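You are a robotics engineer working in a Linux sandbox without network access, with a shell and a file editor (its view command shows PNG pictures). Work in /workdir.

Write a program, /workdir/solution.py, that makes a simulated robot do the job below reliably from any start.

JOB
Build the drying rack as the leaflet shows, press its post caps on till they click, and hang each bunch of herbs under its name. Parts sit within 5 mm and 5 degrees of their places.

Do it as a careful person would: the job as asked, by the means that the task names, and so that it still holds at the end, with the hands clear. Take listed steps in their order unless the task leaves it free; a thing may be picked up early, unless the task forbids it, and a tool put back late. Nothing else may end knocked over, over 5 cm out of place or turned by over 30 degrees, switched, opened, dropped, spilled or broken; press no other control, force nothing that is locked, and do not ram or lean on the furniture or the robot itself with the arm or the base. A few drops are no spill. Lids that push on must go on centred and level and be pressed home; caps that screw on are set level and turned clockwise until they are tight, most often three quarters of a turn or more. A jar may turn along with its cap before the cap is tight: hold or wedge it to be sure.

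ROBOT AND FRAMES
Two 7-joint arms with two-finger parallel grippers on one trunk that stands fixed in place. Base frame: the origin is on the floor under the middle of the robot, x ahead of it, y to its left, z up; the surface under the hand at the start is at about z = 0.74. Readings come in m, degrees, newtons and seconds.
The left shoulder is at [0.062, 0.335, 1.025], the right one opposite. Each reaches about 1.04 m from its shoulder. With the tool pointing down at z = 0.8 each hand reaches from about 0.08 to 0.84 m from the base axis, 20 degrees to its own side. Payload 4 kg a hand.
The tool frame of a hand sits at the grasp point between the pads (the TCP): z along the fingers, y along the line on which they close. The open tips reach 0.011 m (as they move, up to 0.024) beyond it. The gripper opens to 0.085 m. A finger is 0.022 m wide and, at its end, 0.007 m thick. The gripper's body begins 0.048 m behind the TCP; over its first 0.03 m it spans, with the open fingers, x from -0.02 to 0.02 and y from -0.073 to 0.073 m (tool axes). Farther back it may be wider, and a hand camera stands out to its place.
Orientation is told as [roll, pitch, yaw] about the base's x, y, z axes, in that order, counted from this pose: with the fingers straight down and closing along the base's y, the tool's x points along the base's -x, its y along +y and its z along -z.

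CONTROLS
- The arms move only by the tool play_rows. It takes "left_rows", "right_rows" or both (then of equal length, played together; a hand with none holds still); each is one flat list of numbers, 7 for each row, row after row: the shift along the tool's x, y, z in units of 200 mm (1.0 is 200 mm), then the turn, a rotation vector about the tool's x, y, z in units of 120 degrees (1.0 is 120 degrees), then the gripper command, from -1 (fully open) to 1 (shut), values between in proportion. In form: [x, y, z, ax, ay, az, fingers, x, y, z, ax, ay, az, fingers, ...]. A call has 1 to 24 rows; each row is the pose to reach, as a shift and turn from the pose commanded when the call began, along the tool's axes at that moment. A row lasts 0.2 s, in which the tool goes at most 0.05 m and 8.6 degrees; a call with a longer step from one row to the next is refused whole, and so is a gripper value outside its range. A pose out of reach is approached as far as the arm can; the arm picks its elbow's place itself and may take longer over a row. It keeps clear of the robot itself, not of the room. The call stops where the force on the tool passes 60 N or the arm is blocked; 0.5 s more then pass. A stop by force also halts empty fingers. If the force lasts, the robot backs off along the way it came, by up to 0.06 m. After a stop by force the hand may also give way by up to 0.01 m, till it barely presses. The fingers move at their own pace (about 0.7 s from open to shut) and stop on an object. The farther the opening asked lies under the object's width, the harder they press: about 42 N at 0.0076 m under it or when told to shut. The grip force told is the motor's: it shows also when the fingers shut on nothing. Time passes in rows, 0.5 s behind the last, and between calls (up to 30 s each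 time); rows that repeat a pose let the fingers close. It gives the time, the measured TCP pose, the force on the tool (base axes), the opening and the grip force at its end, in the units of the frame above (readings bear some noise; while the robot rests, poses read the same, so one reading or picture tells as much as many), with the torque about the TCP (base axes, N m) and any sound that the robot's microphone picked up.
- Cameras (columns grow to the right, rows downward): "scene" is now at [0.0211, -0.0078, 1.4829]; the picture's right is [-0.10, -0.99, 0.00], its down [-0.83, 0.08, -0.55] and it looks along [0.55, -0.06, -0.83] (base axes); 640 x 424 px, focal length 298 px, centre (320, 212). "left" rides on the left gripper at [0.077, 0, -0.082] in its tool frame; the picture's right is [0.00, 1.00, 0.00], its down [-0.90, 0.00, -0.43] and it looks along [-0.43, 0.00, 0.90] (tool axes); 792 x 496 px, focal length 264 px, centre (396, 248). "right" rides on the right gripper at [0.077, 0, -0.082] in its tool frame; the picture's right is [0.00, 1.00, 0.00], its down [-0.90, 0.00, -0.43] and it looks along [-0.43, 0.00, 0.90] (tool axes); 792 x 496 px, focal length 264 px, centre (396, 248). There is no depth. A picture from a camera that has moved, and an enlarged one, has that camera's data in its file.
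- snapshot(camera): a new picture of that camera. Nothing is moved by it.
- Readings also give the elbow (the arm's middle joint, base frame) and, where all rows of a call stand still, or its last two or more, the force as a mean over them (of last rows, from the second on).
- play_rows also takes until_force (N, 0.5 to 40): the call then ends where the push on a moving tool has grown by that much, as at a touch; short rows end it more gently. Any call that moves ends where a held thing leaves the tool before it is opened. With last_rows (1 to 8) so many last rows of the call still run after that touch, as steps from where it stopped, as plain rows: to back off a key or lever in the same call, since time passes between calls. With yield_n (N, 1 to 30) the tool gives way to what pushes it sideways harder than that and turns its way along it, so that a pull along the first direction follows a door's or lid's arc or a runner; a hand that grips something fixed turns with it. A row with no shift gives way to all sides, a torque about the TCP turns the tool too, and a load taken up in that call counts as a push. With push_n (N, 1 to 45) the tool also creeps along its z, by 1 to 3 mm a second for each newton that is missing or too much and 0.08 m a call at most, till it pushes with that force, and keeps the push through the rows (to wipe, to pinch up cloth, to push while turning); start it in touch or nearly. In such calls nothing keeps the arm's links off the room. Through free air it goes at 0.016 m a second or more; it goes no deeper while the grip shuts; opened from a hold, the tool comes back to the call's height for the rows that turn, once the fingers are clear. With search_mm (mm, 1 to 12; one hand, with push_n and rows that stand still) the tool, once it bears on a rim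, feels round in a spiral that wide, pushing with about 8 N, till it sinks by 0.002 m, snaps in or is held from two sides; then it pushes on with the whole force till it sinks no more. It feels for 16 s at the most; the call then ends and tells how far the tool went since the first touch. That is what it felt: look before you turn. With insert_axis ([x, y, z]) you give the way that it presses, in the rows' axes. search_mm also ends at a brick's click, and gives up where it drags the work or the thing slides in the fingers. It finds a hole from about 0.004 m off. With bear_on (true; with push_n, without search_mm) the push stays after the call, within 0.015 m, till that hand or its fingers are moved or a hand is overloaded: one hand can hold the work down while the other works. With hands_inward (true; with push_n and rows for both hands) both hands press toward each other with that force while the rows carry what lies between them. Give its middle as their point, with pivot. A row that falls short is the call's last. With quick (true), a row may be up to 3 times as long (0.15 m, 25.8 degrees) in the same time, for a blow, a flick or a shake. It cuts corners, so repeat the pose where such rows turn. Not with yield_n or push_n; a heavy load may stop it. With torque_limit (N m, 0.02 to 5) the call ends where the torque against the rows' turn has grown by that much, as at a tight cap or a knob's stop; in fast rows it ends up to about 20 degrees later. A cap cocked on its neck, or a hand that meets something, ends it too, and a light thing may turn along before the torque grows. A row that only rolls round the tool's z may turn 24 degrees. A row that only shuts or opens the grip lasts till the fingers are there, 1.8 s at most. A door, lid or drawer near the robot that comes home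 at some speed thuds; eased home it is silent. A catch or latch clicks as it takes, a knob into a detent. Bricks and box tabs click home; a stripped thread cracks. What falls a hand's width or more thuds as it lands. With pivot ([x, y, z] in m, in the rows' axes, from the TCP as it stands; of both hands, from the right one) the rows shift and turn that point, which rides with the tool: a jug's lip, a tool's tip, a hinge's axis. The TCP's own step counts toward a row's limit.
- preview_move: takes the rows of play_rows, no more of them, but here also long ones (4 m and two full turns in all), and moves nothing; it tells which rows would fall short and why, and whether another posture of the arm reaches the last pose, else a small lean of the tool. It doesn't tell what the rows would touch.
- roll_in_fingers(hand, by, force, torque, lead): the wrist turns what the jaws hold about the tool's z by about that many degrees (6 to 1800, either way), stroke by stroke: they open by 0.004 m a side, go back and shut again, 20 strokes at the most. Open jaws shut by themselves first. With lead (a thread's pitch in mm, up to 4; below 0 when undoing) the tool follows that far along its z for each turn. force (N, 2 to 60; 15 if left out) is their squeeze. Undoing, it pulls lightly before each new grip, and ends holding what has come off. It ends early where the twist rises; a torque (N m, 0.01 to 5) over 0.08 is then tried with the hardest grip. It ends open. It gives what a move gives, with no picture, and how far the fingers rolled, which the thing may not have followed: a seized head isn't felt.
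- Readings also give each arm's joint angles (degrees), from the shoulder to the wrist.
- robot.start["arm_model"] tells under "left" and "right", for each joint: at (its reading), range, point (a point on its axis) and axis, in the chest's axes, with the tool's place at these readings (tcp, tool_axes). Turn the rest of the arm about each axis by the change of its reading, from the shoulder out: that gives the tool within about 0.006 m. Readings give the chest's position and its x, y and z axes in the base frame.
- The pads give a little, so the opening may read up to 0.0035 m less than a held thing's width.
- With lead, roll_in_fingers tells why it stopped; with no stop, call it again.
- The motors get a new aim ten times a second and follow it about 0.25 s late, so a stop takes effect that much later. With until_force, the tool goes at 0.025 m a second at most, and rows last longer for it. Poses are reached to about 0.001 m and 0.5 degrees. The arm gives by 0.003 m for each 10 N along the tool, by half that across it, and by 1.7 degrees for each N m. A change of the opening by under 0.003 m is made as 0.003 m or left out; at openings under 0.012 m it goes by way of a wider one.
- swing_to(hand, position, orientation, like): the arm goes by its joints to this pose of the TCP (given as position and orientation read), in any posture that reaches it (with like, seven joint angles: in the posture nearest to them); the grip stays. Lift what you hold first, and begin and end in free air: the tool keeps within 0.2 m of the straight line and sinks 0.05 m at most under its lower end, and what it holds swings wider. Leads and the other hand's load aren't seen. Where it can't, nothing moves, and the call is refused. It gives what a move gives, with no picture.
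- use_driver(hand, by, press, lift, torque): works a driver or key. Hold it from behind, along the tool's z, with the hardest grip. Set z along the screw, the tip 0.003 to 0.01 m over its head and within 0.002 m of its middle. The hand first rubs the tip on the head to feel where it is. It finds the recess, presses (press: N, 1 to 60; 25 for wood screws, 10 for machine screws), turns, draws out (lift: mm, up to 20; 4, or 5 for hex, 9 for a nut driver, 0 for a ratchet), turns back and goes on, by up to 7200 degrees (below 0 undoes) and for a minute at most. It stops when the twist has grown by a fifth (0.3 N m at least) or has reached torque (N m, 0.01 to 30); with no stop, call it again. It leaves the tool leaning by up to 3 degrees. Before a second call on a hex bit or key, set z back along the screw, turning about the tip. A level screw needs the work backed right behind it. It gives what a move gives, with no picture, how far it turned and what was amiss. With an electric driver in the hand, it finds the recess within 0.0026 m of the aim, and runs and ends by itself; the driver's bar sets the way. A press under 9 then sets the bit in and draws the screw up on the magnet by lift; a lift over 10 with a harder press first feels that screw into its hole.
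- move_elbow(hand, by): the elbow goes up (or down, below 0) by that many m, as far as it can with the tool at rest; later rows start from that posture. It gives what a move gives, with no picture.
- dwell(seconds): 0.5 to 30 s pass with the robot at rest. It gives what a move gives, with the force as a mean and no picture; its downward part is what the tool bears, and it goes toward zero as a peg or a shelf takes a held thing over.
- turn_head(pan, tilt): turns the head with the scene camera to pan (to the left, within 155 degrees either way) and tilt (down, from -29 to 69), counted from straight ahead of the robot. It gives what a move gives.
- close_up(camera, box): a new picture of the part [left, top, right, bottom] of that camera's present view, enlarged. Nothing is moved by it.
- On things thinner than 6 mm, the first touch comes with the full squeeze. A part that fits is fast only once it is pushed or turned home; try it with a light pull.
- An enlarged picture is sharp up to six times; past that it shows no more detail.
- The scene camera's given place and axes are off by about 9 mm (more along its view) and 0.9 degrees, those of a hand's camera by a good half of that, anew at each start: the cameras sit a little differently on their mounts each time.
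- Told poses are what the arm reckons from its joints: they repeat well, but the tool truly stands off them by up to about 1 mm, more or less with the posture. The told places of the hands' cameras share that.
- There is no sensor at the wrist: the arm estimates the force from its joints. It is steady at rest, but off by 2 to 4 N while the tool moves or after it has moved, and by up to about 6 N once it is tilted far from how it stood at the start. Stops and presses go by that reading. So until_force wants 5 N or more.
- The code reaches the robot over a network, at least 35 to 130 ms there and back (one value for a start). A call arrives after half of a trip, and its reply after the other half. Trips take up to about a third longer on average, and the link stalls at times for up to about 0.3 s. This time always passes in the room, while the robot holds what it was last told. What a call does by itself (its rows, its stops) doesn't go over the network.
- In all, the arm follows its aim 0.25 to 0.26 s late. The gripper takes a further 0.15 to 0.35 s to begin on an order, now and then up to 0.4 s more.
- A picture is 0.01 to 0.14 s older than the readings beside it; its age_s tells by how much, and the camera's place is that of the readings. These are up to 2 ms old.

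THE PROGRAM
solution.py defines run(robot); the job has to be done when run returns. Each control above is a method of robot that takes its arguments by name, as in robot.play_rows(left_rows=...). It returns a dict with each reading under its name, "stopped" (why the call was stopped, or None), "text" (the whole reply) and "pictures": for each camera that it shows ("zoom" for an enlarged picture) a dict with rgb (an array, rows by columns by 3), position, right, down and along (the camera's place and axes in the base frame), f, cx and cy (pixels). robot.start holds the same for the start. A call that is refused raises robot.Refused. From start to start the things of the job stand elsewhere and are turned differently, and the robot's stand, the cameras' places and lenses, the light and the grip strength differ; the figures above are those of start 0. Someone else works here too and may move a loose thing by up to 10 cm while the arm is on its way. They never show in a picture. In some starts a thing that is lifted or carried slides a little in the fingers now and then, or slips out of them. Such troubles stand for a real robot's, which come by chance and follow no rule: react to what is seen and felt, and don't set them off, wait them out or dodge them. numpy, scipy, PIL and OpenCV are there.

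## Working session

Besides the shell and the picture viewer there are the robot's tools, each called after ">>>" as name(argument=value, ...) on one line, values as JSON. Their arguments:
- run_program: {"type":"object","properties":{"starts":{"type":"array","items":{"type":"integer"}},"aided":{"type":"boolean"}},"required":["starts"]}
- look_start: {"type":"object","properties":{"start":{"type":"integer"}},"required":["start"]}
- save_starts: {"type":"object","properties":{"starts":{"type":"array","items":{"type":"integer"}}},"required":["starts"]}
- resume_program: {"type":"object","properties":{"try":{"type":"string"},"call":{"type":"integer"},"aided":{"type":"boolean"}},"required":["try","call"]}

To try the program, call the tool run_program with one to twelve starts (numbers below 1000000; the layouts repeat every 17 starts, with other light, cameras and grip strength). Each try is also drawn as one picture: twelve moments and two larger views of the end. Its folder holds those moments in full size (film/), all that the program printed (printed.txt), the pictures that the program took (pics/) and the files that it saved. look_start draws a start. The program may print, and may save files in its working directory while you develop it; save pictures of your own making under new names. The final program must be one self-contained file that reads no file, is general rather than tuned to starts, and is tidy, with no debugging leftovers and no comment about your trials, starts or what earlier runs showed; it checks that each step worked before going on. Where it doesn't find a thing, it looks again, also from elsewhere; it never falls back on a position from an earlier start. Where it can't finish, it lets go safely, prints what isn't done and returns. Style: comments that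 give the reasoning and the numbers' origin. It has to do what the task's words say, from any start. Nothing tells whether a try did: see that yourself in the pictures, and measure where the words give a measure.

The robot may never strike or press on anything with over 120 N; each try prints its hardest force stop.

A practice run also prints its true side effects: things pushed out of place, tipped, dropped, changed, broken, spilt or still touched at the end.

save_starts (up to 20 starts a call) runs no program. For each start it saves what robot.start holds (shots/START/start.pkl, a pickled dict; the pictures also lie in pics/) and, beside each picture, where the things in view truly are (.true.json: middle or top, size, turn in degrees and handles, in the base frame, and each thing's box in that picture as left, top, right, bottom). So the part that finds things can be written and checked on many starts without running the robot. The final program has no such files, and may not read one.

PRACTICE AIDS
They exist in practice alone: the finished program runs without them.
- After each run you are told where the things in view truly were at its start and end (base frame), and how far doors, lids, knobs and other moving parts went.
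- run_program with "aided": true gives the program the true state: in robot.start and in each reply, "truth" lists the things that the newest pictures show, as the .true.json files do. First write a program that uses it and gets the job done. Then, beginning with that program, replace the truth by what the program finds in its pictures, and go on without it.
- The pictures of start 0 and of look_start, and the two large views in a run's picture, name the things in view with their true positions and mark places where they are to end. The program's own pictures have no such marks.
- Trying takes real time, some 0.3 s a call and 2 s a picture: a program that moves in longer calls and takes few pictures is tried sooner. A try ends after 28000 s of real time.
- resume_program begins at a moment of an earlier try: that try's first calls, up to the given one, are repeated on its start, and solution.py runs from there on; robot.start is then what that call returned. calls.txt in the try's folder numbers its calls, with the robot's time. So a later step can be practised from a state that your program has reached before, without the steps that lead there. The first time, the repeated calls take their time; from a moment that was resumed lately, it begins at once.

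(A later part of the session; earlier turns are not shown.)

View /workdir/pics/m.png

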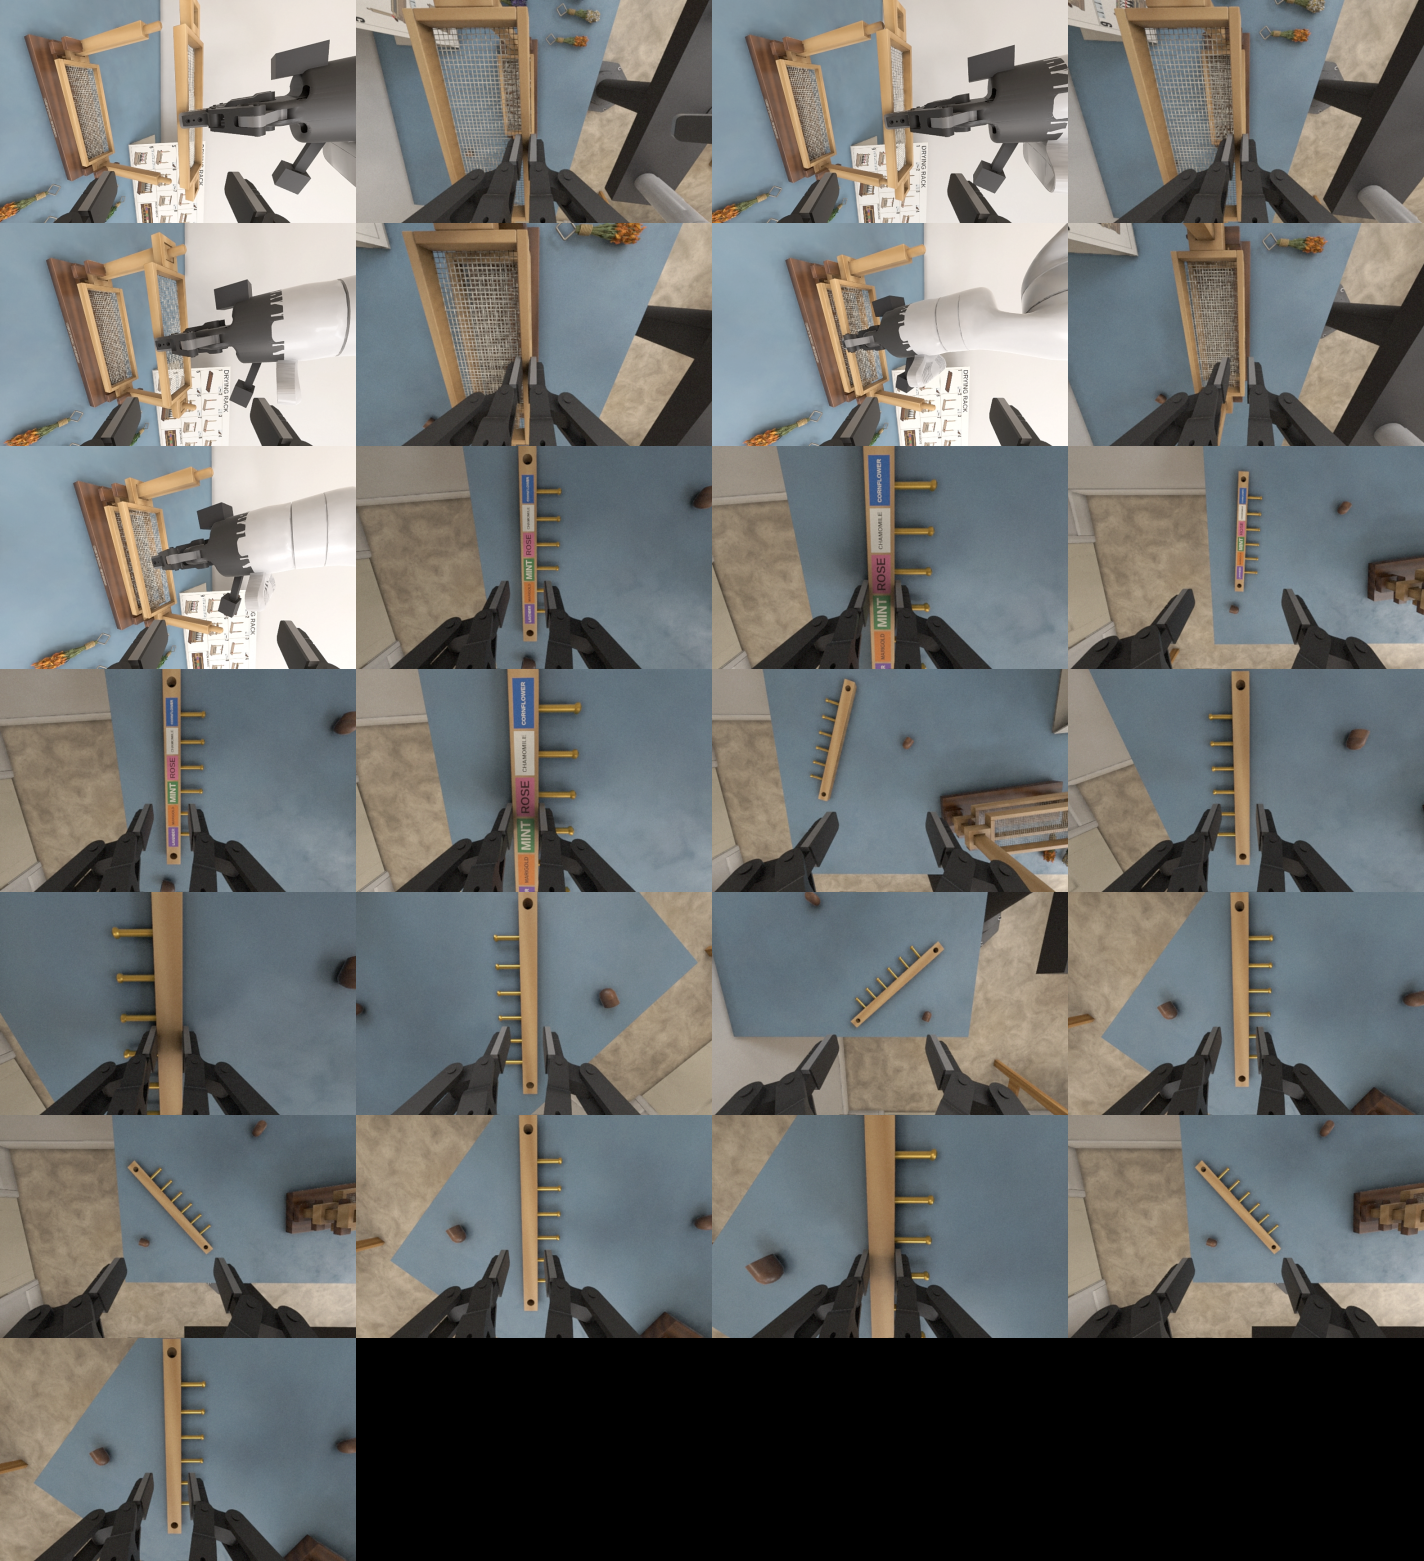

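```bash
cd /workdir && cat src/70_handling.py
```

```text
# ---------------------------------------------------------------- looking about, taking and laying down

class Grasp:
    """A hand's way to take a part: grip is the part's pose in the tool frame, and opening how
    wide the fingers come down."""

    def __init__(self, hand, grip, width, opening, cost):
        self.hand, self.grip, self.width, self.opening, self.cost = hand, grip, width, opening, cost

    def approach(self, T):
        tool = T @ inv(self.grip)
        return [tool @ shift(z=-0.08), tool]


class Handler:
    """Moves the hands about the table, and loose parts with them."""

    def __init__(self, robot):
        self.body = Body(robot)
        self.hands, self.bench, self.surveyed = self.body.hands, Bench(self.body), False

    def free_hands(self):
        return [hand for hand in self.hands if not hand.load]

    def park(self, hand, poses=()):
        """Takes a hand back beside its shoulder, or further out if the other is to pass near by."""
        T = hand.parks[any(np.linalg.norm((U - hand.parks[0])[:2, 3]) < 0.35 for U in poses)]
        if apart(hand.tool, T)[0] > 0.02:
            hand.travel([T], self.bench.obstacles(arm=hand.other))

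    def travel(self, hand, poses):
        """Takes a hand to the first of some poses, with the other one out of its way."""
        try:
            self.park(hand.other, poses)
        except NoWay:
            self.park(hand)
            self.park(hand.other, poses)
        hand.travel(poses, self.bench.obstacles(arm=hand.other))

    # ---- looking

    def viewpoints(self, hand, target, directions, distance, obstacles):
        """The best few poses from which a hand's camera looks at target along one of these
        directions, as (cost, hand, pose). Each direction comes with a cost of its own."""
        options = []
        for direction, cost in sorted(directions, key=lambda d: d[1]):
            if options and min(o[0] for o in options) < cost + 1.5:
                break
            right = unit(np.cross(direction, Z + 0.01 * X))
            eye = pose(target - distance * direction, np.array([right, np.cross(direction, right), direction]).T)
            for roll in (0, 90, 180, 270):
                # The target goes 10 degrees above the picture's middle, clear of the fingers.
                tool = eye @ turn(Z, roll) @ turn(X, -10) @ inv(hand.camera.on_tool)
                if obstacles.gap(placed(hand.bulk(OPEN), tool))[0] > 0.025:
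                    options.append((cost + hand.ease([tool], obstacles), hand, tool))
        return [option for option in options if np.isfinite(option[0])]

    def point_camera(self, viewpoints, alone=False):
        """Goes to the best viewpoint that a way leads to. Returns the camera, or None."""
        for _, hand, tool in sorted(viewpoints, key=lambda option: option[0])[:4]:
            try:
                if alone:
                    self.travel(hand, [tool])
                else:
                    hand.travel([tool], self.bench.obstacles(arm=hand.other))
            except NoWay:
                continue
            if not hand.load and hand.width < OPEN - 0.005:
                hand.fingers(OPEN)
            return hand.camera
        return None

    def visit(self, target, directions, distance):
        """Brings a hand's camera, a free one's if there is one, to look at target along one of these
        directions, the earlier the better. Returns the camera, or None if no hand can."""
        ranked = [(direction, 0.4 * rank) for rank, direction in enumerate(unit(directions))]
        options = [option for hand in self.free_hands() or self.hands
                   for option in self.viewpoints(hand, target, ranked, distance, self.bench.obstacles())]
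        return self.point_camera(options, alone=True)

    def overlook(self, point, distance=0.33):
        """A view from above of the table about a point, or None."""
        target, out = np.r_[point[:2], self.bench.level], unit(np.r_[point[:2], 0])
        camera = self.visit(target, [lean * out - Z for lean in (0, 0.3, 0.6, 1.0)], distance)
        return camera and camera.look()

    def survey(self):
        """Finds the table and the kit. Each hand looks twice, turned half round in between, which
        shows up how its camera sits on it."""
        bench = self.bench
        bench.parts.clear()
        self.body.call("turn_head", pan=0, tilt=50)
        lo, hi = bench.sketch(self.body.scene.look())
        views, turned = [], turn(Z, 180) @ DOWN @ turn(Y, 25)
        for ahead, aside, up, attitude in ((0.09, 0.28, 0.33, DOWN), (0.2, 0.25, 0.32, turned)):
            for hand in self.hands[::-1]:
                place = shift(lo[0] + ahead, (lo[1] + hi[1]) / 2 + aside * hand.side, TABLE + up)
                hand.travel([place @ attitude], bench.obstacles(arm=hand.other))
                views.append(hand.camera.look())
        bench.take_stock(views)
        self.recover(views)
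        bench.furnish(views)
        self.surveyed = True

    def recover(self, views=()):
        """Looks for the parts that are missing, first where one was seen last and then all over the table."""
        bench, views, visited = self.bench, list(views), []
        cells = bench.plan.point(np.argwhere(bench.top))
        lo, hi = cells.min(0), cells.max(0)
        grid = [lo + (hi - lo) * (u, v, 0) for u in (0.2, 0.6) for v in (0.15, 0.5, 0.85)]
        while bench.missing():
            points = [bench.lost.middle] + grid if bench.lost else grid
            new = [p for p in points if all(np.linalg.norm(p - q) > 0.05 for q in visited)]
            if not new:
                raise Trouble("not found: " + ", ".join(kind.name for kind in bench.missing()))
            visited.append(min(new, key=lambda p: np.linalg.norm(p - points[0])))
            view = self.overlook(visited[-1])
            if view:
                views.append(view)
                bench.search(views[-3:], tumbled=True)
        for part in bench.loose():
            if part.kind is RAIL and part.on_edge and not part.checked:
                self.find_lettering(part)

    def find_lettering(self, part):
        """Tells which way round a part lies whose lettering is on one of its upright long sides.
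        The side that faces the robot more is looked at first."""
        ranges, outward = LETTERING[part.kind]
        face = np.array(list(itertools.product(*(np.arange(lo, hi + 0.1, 0.5) for lo, hi in ranges)))) * MM
        half_turn = pose(part.middle) @ turn(Z, 180) @ pose(-part.middle)
        for T in sorted((part.T, half_turn @ part.T), key=lambda T: T[:3, :3] @ outward @ part.middle):
            points = apply(T, face)
            camera = self.visit(points.mean(0), [-T[:3, :3] @ outward - steep * Z for steep in (1, 1.7, 2.5)], 0.2)
            if camera:
                light = colours([camera.look(points)], points, self.bench.shapes([part]))[:, 0]
                if np.isfinite(light).mean() > 0.4:
                    contrast = np.ptp(np.nanpercentile(light, (30, 95)))
                    note("lettering", contrast)  # dev
                    part.T, part.checked = T if contrast > 0.4 else half_turn @ T, True
                    return
        raise Trouble(f"neither long side of the {part.kind.name} can be seen")

    # ---- taking

    def grasps(self, part, T, hands, onward=([],), building=False, slide=(), among=None, enough=4):
        """The best few ways to take a part that lies at T and to carry on with it: straight on
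        through the poses slide, or after a free move through any one of the lists in onward.
        among are the obstacles about it, if other than the present ones."""
        obstacles, options = among or self.bench.obstacles([part]), []
        beyond = self.bench.obstacles([part] + [p for p in self.bench.parts if p.seat and part.kind is BASE])
        for grip, width, cost in HOLDS[part.kind].grips(T, self.bench.level, building):
            for slack in (6 * MM, 3 * MM):
                grasp = Grasp(None, grip, width, width + 2 * slack, 0)
                gap = obstacles.gap(placed(hand_balls(grasp.opening), straight(grasp.approach(T), 0.01))).min()
                if gap > 3 * MM:
                    break
            if gap < 1 * MM:
                continue
            cost += 2 * max(0, 1 - gap / (8 * MM)) + (slack < 6 * MM) / 2
            before = grasp.approach(T) + [U @ inv(grip) for U in slide]
            for chain in onward:
                tools = [U @ inv(grip) for U in chain]
                loaded = tools or before[2:]
                if not loaded or beyond.gap(placed(hand_balls(width + 6 * MM), straight(loaded, 0.01))).min() > 1 * MM:
                    stretches = [hand.chain.stretch(before + tools) for hand in hands]
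                    options += [(cost + 20 * max(0, stretch - 0.85), hand, grasp, before, tools, cost)
                                for hand, stretch in zip(hands, stretches) if stretch < 0.99]
        found, takes, failed = [], {}, part.tried if T is part.T else []
        for _, hand, grasp, before, tools, cost in sorted(options, key=lambda option: option[0]):
            if (hand, grasp) not in takes:
                takes[hand, grasp] = hand.ways(before, obstacles)
            first, strain = takes[hand, grasp]
            if len(first):
                second, more = hand.ways(tools, beyond) if tools else (first, strain)
                taking = strain + np.linalg.norm(first - hand.q, axis=1) / 300
                total = taking[:, None] + more + cdist(first, second) / 150
                if total.size:
                    # What has failed on this part before is tried last.
                    cost += sum(1.5 + 2 * (stride(grip, grasp.grip, 0.01, 5) < 1) for by, grip in failed if by is hand)
                    cost += 2 * building * part.balked.count(hand)
                    found.append(Grasp(hand, grasp.grip, grasp.width, grasp.opening, cost + total.min()))
            if len(found) >= enough * (1 + 2 * len(failed + part.balked)):
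                break
        return sorted(found, key=lambda grasp: grasp.cost)

    def within_reach(self, part, without=(), also=()):
        """Whether a hand can take a part, without some others and with also some (boxes, pose) about it."""
        among = self.bench.obstacles([part, *without], also=also)
        return bool(self.grasps(part, part.T, self.hands, among=among, enough=1))

    def hemmed_in(self, mover, T):
        """The parts that can be taken now, but no longer once mover lies at T."""
        return [p for p in self.bench.near(mover.kind, T, 0.04) if p is not mover
                and not self.within_reach(p, [mover], [(mover.kind.bulk, T)]) and self.within_reach(p)]

    def check(self, hand, part, felt=False):
        """Makes sure from a close picture that a part lies where it should. So close, no more than
        one end of a post shows, so a post that has shifted has to be found anew as a whole."""
        corners, was = apply(part.T, part.kind.corners), part.middle
        there = self.bench.confirm(part, [hand.camera.look(np.vstack([corners - 0.015, corners + 0.015]))], felt)
        if not there or part.kind is POST and np.linalg.norm(part.middle - was) > 0.012:
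            self.bench.lose(part)
            raise Trouble(f"the {part.kind.name} is not where it lay")

    def take(self, part, grasp, then=None):
        """Shuts the fingers on a part, with a look before and after. then are the tool's poses
        that are to follow; by default the part is lifted."""
        hand, name = grasp.hand, part.kind.name
        part.tried.append((hand, grasp.grip))
        approach = grasp.approach(part.T)
        self.travel(hand, approach + (then or [shift(z=0.05) @ approach[-1]]))
        hand.fingers(grasp.opening)
        self.check(hand, part)
        if stride(part.T @ inv(grasp.grip), approach[-1], 0.015, 15) > 1:
            part.tried.pop()
            raise Trouble(f"the {name} does not lie as it seemed to")
        # The grip that was planned, but level and at the right height for the part as it now lies.
        grips = [grip for grip, _, _ in HOLDS[part.kind].grips(part.T, self.bench.level)]
        tool = part.T @ inv(min(grips, key=lambda grip: stride(grip, grasp.grip, 0.01, 10)))
        try:
            hand.follow([tool @ shift(z=-0.045), tool @ shift(z=-0.035)], 0.02)
            if hand.feel(tool[:3, 3] - hand.tool[:3, 3], 9, 3.5 * MM):
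                raise Trouble(f"the fingers met something on their way to the {name}")
            hand.hone(tool, tolerance=0.6 * MM)
            hand.fingers(grasp.width - 8 * MM)  # that far under its width gives the full squeeze
            note("took", name, hand.width / MM, float(hand.read("finger_force")), hand.read("wrist_force"))  # dev
            if not -5 * MM < hand.width - grasp.width < 3 * MM:
                raise Trouble(f"the fingers missed the {name}")
            self.check(hand, part, felt=True)
        except Trouble:
            hand.fingers(max(grasp.opening, hand.width + 6 * MM) if hand.opening < grasp.opening else grasp.opening)
            hand.go(tool @ shift(z=-0.08))
            if part in self.bench.parts:
                self.check(hand, part)
            raise
        hand.load, hand.grip, hand.gripped = part, inv(hand.tool) @ part.T, hand.width
        if then is None:
            hand.go(shift(z=0.05) @ hand.tool, 0.015)

    def bring_tips(self, part, courses, margin):
        """Takes the hand best placed for it, with its fingers shut, to the start of one of these
        courses that touch a part and keep a margin from all else. Returns the hand and the course."""
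        obstacles = self.bench.obstacles([part])
        clear = [course for course in courses if obstacles.gap(placed(hand_balls(0), straight(course))).min() > margin]
        options = [(hand.ease(course, obstacles), hand, course) for hand in self.free_hands() for course in clear]
        for _, hand, course in sorted((o for o in options if np.isfinite(o[0])), key=lambda o: o[0])[:4]:
            note("tips", hand.name, _, course[0][:3, 2])  # dev
            with suppress(NoWay):
                hand.fingers(0)
                self.travel(hand, course)
                return hand, course
        raise NoWay(f"no hand can get at the {part.kind.name}")

    def drag(self, part):
        """Draws a part that leaves the fingers no room into the open, with the shut tips bearing
        lightly on it. The pads cling to it better than it does to the table."""
        bench, options = self.bench, []
        point, closing, _ = HOLDS[part.kind].places[0]
        taken = ~bench.top | bench.covered(bench.resting([part]), 0)
        yaws = range(0, 360, 180 if closing is None else 30)  # a round part would roll unless drawn along its axis
        for distance, yaw in itertools.product((0.025, 0.04, 0.06), yaws):
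            move = turn(Z, heading(part.T[:, 2]) + yaw)[:3, 0] * distance
            overlaps = [np.sum(taken & bench.plan.outline(part.kind, pose(share * move) @ part.T))
                        for share in np.linspace(0, 1, 6)]
            if max(overlaps) == overlaps[0]:
                grasps = self.grasps(part, pose(move) @ part.T, self.hands, enough=1)
                options += [(grasp.cost + 10 * distance, move) for grasp in grasps]
        # The point by which a part is held lies half way up it. Leaning tips touch with their edge.
        x, y, z = apply(part.T, np.array(point) * MM)
        top = shift(x, y, 2 * z - bench.level) @ turn(Z, heading(part.T[:, 2]))
        touches = [top @ turn(Z, yaw) @ DOWN @ turn(Y, lean) @ shift(edge, 0, -tip_reach(0))
                   for yaw in range(0, 360, 90) for lean, edge in ((0, 0), (25, 0.011), (-25, -0.011))]
        moves = [move for _, move in sorted(options, key=lambda option: option[0])[:1]]
        hand, (_, touch, end) = self.bring_tips(part, [[shift(z=0.05) @ T, T, pose(move) @ T]
                                                       for move in moves for T in touches], 1 * MM)
        note("drag", part.kind.name, part.middle, moves)  # dev
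        hand.go(shift(z=0.012) @ touch)
        if hand.feel(-0.025 * Z, 6):
            hand.play(straight([hand.tool, end @ inv(touch) @ hand.tool], 3 * MM), push_n=6, until_force=20)
            note("dragged", hand.read("wrist_force"), (hand.tool - touch)[:3, 3] / MM)  # dev
        hand.go(shift(z=0.05) @ hand.tool)
        bench.lose(part)
        self.recover()

    # ---- laying down

    def free_places(self, part, keep_off):
        """Poses in which a part can lie well clear of the others and of the cells keep_off,
        as it lies now or in its usual rest, those nearest to the robot's easy reach first."""
        bench, kind = self.bench, part.kind
        taken = ~bench.top | bench.covered(bench.resting([part]), 0) | keep_off
        room = (distance_transform_edt(~taken) * bench.plan.cell).astype(np.float32)
        own, own_yaw = kind.lie(part.T)
        places, rests = [], [rest for rest in kind.rests if rest is kind.rests[0] or rest is own and not part.on_edge]
        for rest, yaw in itertools.product(rests, range(0, 360, 30)):
            T = turn(Z, own_yaw + yaw) @ rest
            least = cv2.erode(room, centred(kind, bench.plan.cell).outline(kind, T).astype(np.uint8))[::6, ::6]
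            for index in np.argwhere(least > 12 * MM):
                p, cramped = bench.plan.point(6 * index, bench.level), max(0, 0.03 - least[tuple(index)])
                cost = np.linalg.norm((p - part.middle) * (1, 1, 0)) + abs(p[0] - 0.5) + 10 * cramped
                places.append((cost, pose(p) @ T))
        return [T for _, T in sorted(places, key=lambda place: place[0])]

    def release(self, part, T):
        """The pose in which a part is let go to lie at T. One that lay rolled over can't be laid flat with
        a finger under it. So it is rolled back by 45 degrees at most, with that finger just off the table."""
        if part.on_edge:
            tipped = T @ turn(X, -45)
            return shift(z=self.bench.level + 4 * MM - apply(tipped, part.kind.corners)[:, 2].min()) @ tipped
        roll = np.degrees(np.arctan2(*part.T[2, :2])) if part.kind is BUNCH else 0
        back = np.clip(roll, -45, 45)
        return shift(z=9 * MM * abs(back) / 45) @ T @ turn(Z, roll - back)

    def put_down(self, hand, T, release):
        """Lets a hand's load go at the pose release, or where it touches, and checks that it lies at T."""
        part, tool = hand.load, release @ inv(hand.grip)
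        self.travel(hand, [shift(z=0.05) @ tool, tool])
        if not hand.feel(-0.035 * Z, 9, 3.5 * MM):  # it may have slid lower in the fingers
            hand.feel(-0.0155 * Z, 6)
        hand.let_go()
        part.T, part.tried, part.fittings = T, [], 0
        self.check(hand, part)

    def lay_aside(self, part, onward=([],), later=0, keep_off=False):
        """Moves a part to a free place from which it can be built in by way of onward (or just
        be taken again, if that has no poses) once that many of the rack's seats are filled.
        If a neighbour leaves the fingers no room, that one is moved instead, or else it is dragged."""
        bench = self.bench
        holder = next((hand for hand in self.hands if hand.load is part), None)
        if not holder and not self.within_reach(part):
            for other in bench.near(part.kind, part.T, 0.06):
                if other is not part and self.within_reach(part, [other]) and self.within_reach(other):
                    return self.lay_aside(other, keep_off=keep_off | bench.covered([part], 0.04))
            return self.drag(part)
        obstacles, among = bench.obstacles(), bench.obstacles([part], also=bench.reserved[:later])
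        tried, best = [], (np.inf, None, None)
        for T in self.free_places(part, keep_off):
            if any(stride(T, U, 0.06, 20) < 1 for U in tried):
                continue
            tried.append(T)
            down, grasp = [shift(z=up) @ self.release(part, T) for up in (0.05, 0)], None
            if holder:
                tools = [U @ inv(holder.grip) for U in down]
                clear = obstacles.gap(placed(hand_balls(holder.width + 0.01), tools)).min() > 4 * MM
                cost = holder.ease(tools, obstacles) if clear else np.inf
            else:
                grasp = next(iter(self.grasps(part, part.T, self.free_hands(), [down], enough=2)), None)
                cost = grasp.cost if grasp else np.inf
            if cost < best[0]:
                again = self.grasps(part, T, self.hands, onward, any(onward), among=among, enough=2)
                if again and cost + again[0].cost < best[0] and not self.hemmed_in(part, T):
                    best = cost + again[0].cost, T, grasp
            # Moves that cost about 2 each are easy ones; the longer the search, the less choosy.
            if best[0] < 4.5 + len(tried) / 15 or len(tried) > 200:
                break
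        cost, T, grasp = best
        if T is None:
            raise NoWay(f"there is no place to lay the {part.kind.name} aside")
        note("aside", part.kind.name, len(tried), cost, apply(T, part.kind.middle))  # dev
        if grasp:
            self.take(part, grasp)
        self.put_down(holder or grasp.hand, T, self.release(part, T))
```

```bash
cd /workdir && cat src/60_bench.py; sed -n 1,110p src/25_parts.py
```

```text
# ---------------------------------------------------------------- the table and what lies on it

# The robot's own trunk with its deck, and the mast that carries its head.
TRUNK = np.array([[(-0.2, -0.42, 0), (0.13, 0.42, 0.89)], [(-0.1, -0.08, 0), (0.08, 0.08, 1.6)]])


class Part:
    """One part of the kit at the pose T. Once it is built in, seat is its pose in the rack's frame."""

    def __init__(self, kind, T):
        self.kind, self.T, self.seat = kind, T, None
        self.colour = None    # of a bunch's flowers
        self.tried = []       # the hands and grips by which it has been taken where it lies
        self.fittings = 0     # how often it has been offered to the rack in its present grip
        self.balked = []      # the hands that have failed to build it in
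        self.checked = False  # whether its lettered side has been told from the opposite one
        self.clicked = False  # for a cap: whether it has been heard to snap on

    @property
    def middle(self):
        return apply(self.T, self.kind.middle)

    @property
    def on_edge(self):
        """Whether it is the rail and has fallen with its pegs up, so that no grip would do for building it in."""
        return self.kind is RAIL and RAIL.lie(self.T)[0] is not RAIL.rests[0]


class Bench:
    """What is known of the table and the parts."""

    def __init__(self, body):
        self.body, self.parts, self.level = body, [], TABLE
        self.plan = self.top = None  # a grid over the table, and the cells where its top is open
        self.reserved = []           # the room that each seat of the rack will take, as (boxes, pose)
        self.furniture = []          # as (boxes, pose) too
        self.lost = None             # the missing part that was seen last
        self.labels = None           # the colours of the rail's labels

    def lose(self, part):
        self.parts.remove(part)
        self.lost = part

    def of(self, kind):
        return [p for p in self.parts if p.kind is kind]

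    def resting(self, without=()):
        held = [hand.load for hand in self.body.hands]
        return [p for p in self.parts if p not in held and p not in without]

    def loose(self):
        """The parts that lie on the table, waiting to be built in."""
        return [p for p in self.resting() if p.kind is not BASE and not p.seat]

    def shapes(self, without=()):
        return [(p.kind.shape, p.T) for p in self.resting(without)]

    def carried(self):
        return [(hand.load.kind.shape, hand.tool @ hand.grip) for hand in self.body.hands if hand.load]

    def obstacles(self, without=(), arm=None, balls=(), also=()):
        """The furniture and the parts, with an arm or other balls if given, and also other (boxes, pose)."""
        things = [(p.kind.bulk, p.T) for p in self.resting(without)] + [(TRUNK, np.eye(4))] + self.furniture
        return Obstacles(things + list(also), arm.balls(arm.q)[0] if arm else balls)

    def near(self, kind, T, margin):
        """The loose parts within a margin of where a kind of part would lie at T."""
        outline = self.plan.outline(kind, T, margin)
        return [p for p in self.loose() if (self.covered([p], 0) & outline).any()]

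    def covered(self, parts, margin):
        mask = np.zeros(self.plan.shape, bool)
        for part in parts:
            mask |= self.plan.outline(part.kind, part.T, margin)
        return mask

    def bare(self, views, plan):
        """The cells in wide stretches (50 cm2) of bare table."""
        mask = colours(views, plan.points(self.level), of="things").reshape(plan.shape) < 0.3
        patches = label(binary_opening(mask, iterations=2))[0]
        mask = (patches > 0) & (np.bincount(patches.ravel())[patches] * plan.cell ** 2 > 0.005)
        if not mask.any():
            raise Trouble("no table is in view")
        return mask

    def sketch(self, view):
        """Takes the table's corners from a view of the head camera. Until the parts are known,
        all that lies on it counts as 50 mm high, and its back as taken by the leaflet."""
        plan = Plan((0.15, -1.0), (1.4, 1.0), 5 * MM)
        lo, hi = np.percentile(plan.point(np.argwhere(self.bare([view], plan))), (0.3, 99.7), axis=0)
        self.plan = Plan(lo - 0.04, hi + 0.04, 3 * MM)
        self.furniture = [(np.array([[(lo[0], -2, 0), (2, 2, self.level + 0.05)], [(hi[0], -2, 0), (2, 2, 2)],
                                     [(lo[0] + 0.4, -2, 0), (2, (lo[1] + hi[1]) / 2, self.level + 0.26)]]), np.eye(4))]
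        return lo, hi

    def furnish(self, views):
        """Takes the open table top from the hands' views. What ends it short of the wall is the
        leaflet, which becomes a row of boxes. It is 0.31 m tall and leans back by over 30 degrees."""
        plan = self.plan
        seen = self.bare(views, plan) | self.covered(self.parts, 5 * MM)
        taken = binary_opening(hull(seen) & ~seen, np.ones((15, 15)))  # patches over 45 mm wide
        self.top = hull(seen) & (np.cumsum(taken, axis=0) == 0)
        ends = np.where(self.top, np.arange(plan.shape[0])[:, None], 0).max(0)
        front, wall = plan.point(np.argwhere(self.top).min(0))[0], plan.point((ends.max(), 0))[0]
        # The finger tips have to come close to the table, so its box ends 8 mm lower.
        table = [(front, -2, 0), (2, 2, self.level - 8 * MM)]
        self.furniture = [(np.array([table, [(wall, -2, 0), (2, 2, 2)]]), np.eye(4))]
        for i, strip in enumerate(np.array_split(np.flatnonzero(self.top.sum(0) > 0.3 / plan.cell), 48)):
            (x, y0, _), (_, y1, _) = plan.point([(ends[strip].min(), strip[0]), (0, strip[-1] + 1)])
            if x < wall - 0.03:  # the first reaches on over the next table, which has a leaflet too
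                box = [(0, y0 if i else -2, 0), (0.2, y1, 0.33)]
                self.furniture.append((np.array([box]), shift(x, 0, self.level) @ turn(Y, 28)))

    def things(self, views):
        """A map of how surely something lies on each cell, apart from the rack."""
        standing = [(p.kind.shape, p.T) for p in self.resting() if p.seat is not None]
        things = colours(views, self.plan.points(self.level + 0.01), standing, "things").reshape(self.plan.shape)
        return np.where(self.top, np.nan_to_num(things, nan=0.3), np.nan).astype(np.float32)

    def missing(self):
        return [kind for kind in KINDS if len(self.of(kind)) < kind.count]

    def search(self, views, tumbled=False):
        """Looks in these views for the parts that are missing; tumbled ones may lie on any side."""
        things = self.things(views)
        for kind in self.missing():
            things[self.covered(self.resting(), 4 * MM)] = 0.3
            rests, count = kind.rests if tumbled else kind.rests[:1], kind.count - len(self.of(kind))
            for T in spot(kind, rests, views, self.plan, things, self.level, self.shapes(), count):
                part = Part(kind, T)
                part.balked = self.lost.balked if self.lost and self.lost.kind is kind else []
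                if np.any([view.shows(apply(T, kind.corners)) for view in views], axis=0).mean() < 0.85:
                    self.lost = part  # where it runs out of the pictures, it would match anywhere along its length
                    continue
                if kind is BUNCH:
                    part.colour = flowers(T, views)
                if kind is RAIL and (self.labels is None or not part.on_edge):
                    self.labels = labels(T, views)
                self.parts.append(part)

    def calibrate(self, views, parts, mm):
        """Fits parts and cameras together. A hand's camera may only turn about its TCP, since it is
        already set on the pads."""
        cameras = {v.camera: Guess(None, np.eye(4), spread(0.3, 0.25), inv(v.camera.on_tool)) for v in views}
        guesses = [lying(p.kind, p.T, mm, mm / 3, 1.5) for p in parts]
        fit(guesses, views, self.shapes(parts), cameras)
        for camera, guess in cameras.items():
            camera.mount = camera.mount @ guess.T
            note("camera", camera.name, untwist(camera.mount) / spread(1, 1), np.array([g.share for g in guesses]))  # dev
        for part, guess in zip(parts, guesses):
            part.T = guess.T
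        self.level = np.median([apply(p.T, p.kind.corners)[:, 2].min() for p in parts])

    def take_stock(self, views):
        """Finds the kit in the hands' first views, and by it their cameras' places."""
        for hand in self.body.hands:
            hand.camera.correct(calibrate_on_pads(hand.camera, views), views)
        for view in views:
            tones(view)
        for camera, change in reconcile(views, self.plan.points(self.level + 8 * MM)[::3]).items():
            camera.correct(change, views)
            note("rough", camera.name, untwist(camera.mount) / spread(1, 1))  # dev
        self.top = hull(self.bare(views, self.plan))
        things = self.things(views)
        rough = []
        for kind in (BASE, SCREEN):
            rest = kind.rests[0]
            poses = [place @ rest for place in candidates(kind, rest, self.plan, things, self.level, 4)]
            rough += [Part(kind, T) for T in sorted(poses, key=lambda T: -likeness(kind, T, views))[:kind.count]]
        if not rough:
            raise Trouble("no kit is in view")
        self.calibrate(views, rough, 3.0)
        self.search(views)
        self.calibrate(views, [p for p in self.parts if p.kind.length > 0.2] or rough, 1.0)

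    def confirm(self, part, views, felt=False):
        """Fits a lying part anew in close views, and tells whether it is still there. A right pose
        finds over half of its edges. More are wanted where glare takes its colour, and of a long
        part, whose sides also match when it has moved along them, unless the fingers have felt it."""
        kind, others = part.kind, self.shapes([part])
        place = shift(*part.middle[:2], self.level) @ turn(Z, kind.lie(part.T)[1])
        poses, long = look_alikes(kind, place, kind.rests), kind.length > 0.2
        if kind is BUNCH:  # on its round head it may rest at any roll, which shows only close up
            poses = [poses[0] @ turn(Z, roll) for roll in range(-75, 91, 15)]
        along = part.T[:3, np.ptp(kind.corners, axis=0).argmax()]
        slid = [pose(0.01 * step * along) @ T for step in (range(-10, 11) if long else [0]) for T in poses]

        def improved(old, tries):
            note("others", old[1].score, np.array(sorted(t[1].score for t in tries)[:-6:-1]))  # dev
            better = [t for t in tries if t[1].score > old[1].score + 2 + 0.03 * old[1].shown]
            return max(better or [old], key=lambda t: t[1].score)

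        score, guess = settle(kind, part.T, views, others, 2.0)
        # A post matches well even end for end or with its shoulder for its foot, so those are always tried.
        if guess.share < 0.5 or not felt and (guess.share < (0.85 if long else 0.7) or kind is POST):
            score, guess = improved((score, guess), [settle(kind, T, views, others, 2.0) for T in slid])
        if guess.share < (0.5 if felt else 0.62):
            score, guess = improved((score, guess), settle_aslant(kind, [part.T] + poses, views, others))
        note("confirm", part.kind.name, score, guess.share, guess.shown, untwist(inv(part.T) @ guess.T) / spread(1, 1))  # dev
        doubtful = not felt and (long or score <= LIKELY)
        # A rail on edge has the long edges of a flat one that lies further aside, so its colours must fit too.
        telling = guess.shown > 30 and not Part(kind, guess.T).on_edge
        there = guess.share > (0.62 if doubtful else 0.45) and (score > LIKELY or telling)
        if there:
            part.T = guess.T
        return there

# The sizes are in mm, measured on the parts in close pictures. The rack's frame is the base's:
# x along it, y to the back, z up from its underside. The lettered side is its front.
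POST_X = 135           # sockets, screen ears and rail holes from the middle
SOCKET_TOP = 34
SOCKET_FLOOR = 4
POST_SHOULDER = 241    # from the post's foot, as are the next two
POST_TIP = 270
KEY_HOLES = (52, 94)   # middles of the 9 x 13 holes for the 8 x 12 keys
RAIL_HEIGHT = 18
CAP_HEIGHT = 28
PEG_PITCH = 39
PEG_TIP = 49           # from the rail's middle line; the knob is its last 6 mm
LOOP = 14.1            # from the middle of a bunch's diamond loop to its corners


def base_shape():
    s = Shape()
    s.box((-160, -55, 0), (160, 55, 18.5))
    for x in (-POST_X, POST_X):
        s.collar(x, 44, 20.8, 18.5, SOCKET_TOP, without=[(2, 0)])
    return s.done()


def post_shape():
    """Its foot is at the origin and its key holes run along y."""
    s = Shape()
    s.box((-10, -10, 0), (10, 10, POST_SHOULDER))
    s.rod((0, 0, POST_SHOULDER), (0, 0, POST_TIP - 3), 6)
    s.rod((0, 0, POST_TIP - 3), (0, 0, POST_TIP), 6, 3.5)
    s.ring((0, 0, POST_TIP), X, Y, 3.5, 8)
    s.solid((-4.5, -4.5, POST_SHOULDER), (4.5, 4.5, POST_TIP))
    for z, side in itertools.product(KEY_HOLES, (-1, 1)):
        s.mouth((0, 10 * side, z), 4.5 * X, 6.4 * Z, side * Y)
    return s.done()


def screen_shape():
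    s = Shape()
    s.box_edges((-113, -45, 0), (113, 45, 16))
    s.mouth((0, 0, 16), 105 * X, 37 * Y, Z)
    for side in (-1, 1):
        s.solid((-113, 45 * side, 0), (113, 37 * side, 16))
        s.solid((114 * side, -45, 0), (105 * side, 45, 16))
        s.collar(POST_X * side, 42, 22.5, 0, 16, without=[(0, int(side < 0))])
        s.mouth((POST_X * side, 0, 0), 11.25 * X, 11.25 * Y, -Z)
    return s.done()


def peg_x(index):
    return (index - 2.5) * PEG_PITCH


def rail_shape():
    """Its pegs point to the front, each under a 37 x 17 label."""
    s = Shape()
    s.box((-152, -12, 0), (152, 12, RAIL_HEIGHT))
    for side, z in itertools.product((-1, 1), (0, RAIL_HEIGHT)):
        s.ring((POST_X * side, 0, z), X, Y, 6.5)
    for x in map(peg_x, range(6)):
        s.rod((x, -12, 9), (x, 6 - PEG_TIP, 9), 2.9)
        s.rod((x, 6 - PEG_TIP, 9), (x, 3.5 - PEG_TIP, 9), 3, 4.8)
        s.rod((x, 2.5 - PEG_TIP, 9), (x, -PEG_TIP, 9), 4.8, 2.8)
        s.solid((x - 2.2, -12, 6.8), (x + 2.2, -PEG_TIP, 11.2))
        corners = np.array([(-1, -1, 0), (1, -1, 0), (1, 1, 0), (-1, 1, 0)]) * (18.5, 8.5, 0) + (x, 0, RAIL_HEIGHT)
        for i in range(4):
            s.line(corners[i - 1], corners[i])
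    return s.done()


def key_shape():
    """Its shaft runs along y from the origin, where the head begins. The tip tapers sideways only."""
    s = Shape()
    s.box((-10, -29, -6), (10, 0, 6))
    s.box((-4, 0, -6), (4, 37, 6), without=[(1, 0), (1, 1)])
    s.solid((-1.6, 37, -6), (1.6, 42, 6))
    for a in (-1, 1):
        s.line((-1.6, 42, 6 * a), (1.6, 42, 6 * a), Y, a * Z)
        s.line((1.6 * a, 42, -6), (1.6 * a, 42, 6))
        for b in (-1, 1):
            s.line((4 * a, 37, 6 * b), (1.6 * a, 42, 6 * b), a * X, b * Z)
    return s.done()


def cap_shape():
    """Its mouth is at the origin and its dome at +z."""
    s = Shape()
    profile = ((0, 11), (15, 11), (19, 10.3), (23, 8.4), (26, 5.5))
    for (z0, r0), (z1, r1) in zip(profile, profile[1:]):
        s.rod((0, 0, z0), (0, 0, z1), r0, r1)
    s.ring((0, 0, 0), X, Y, 10.8)
    s.ring((0, 0, 0), X, Y, 7.1, 12)  # its bore is chamfered
    s.ring((0, 0, 1.2), X, Y, 5.9, 12)
    s.solid((-9.8, -4.5, 0), (9.8, 4.5, 19))
    s.solid((-4.5, -9.8, 0), (4.5, 9.8, 19))
    s.solid((-7.6, -7.6, 0), (7.6, 7.6, 20))
    s.solid((-4, -4, 0), (4, 4, 27))
    return s.done()


def bunch_shape():
    """The middle of its loop is the origin; it hangs along -z, and a peg passes along y."""
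    s = Shape()
    corners = LOOP * np.array([X, Z, -X, -Z])
    for i in range(4):
        s.rod(corners[i - 1], corners[i], 1.35)
    s.rod((0, 0, -36), (0, 0, -19), 6.2)      # the twine
    s.rod((0, 0, -19), (0, 0, -13.5), 4.5)    # the stems' ends
    s.solid((-4.3, -4.3, -50), (4.3, 4.3, -14))
    s.solid((-8, -7, -70), (8, 7, -50))
    s.solid((-13, -11, -104), (13, 11, -70))
```

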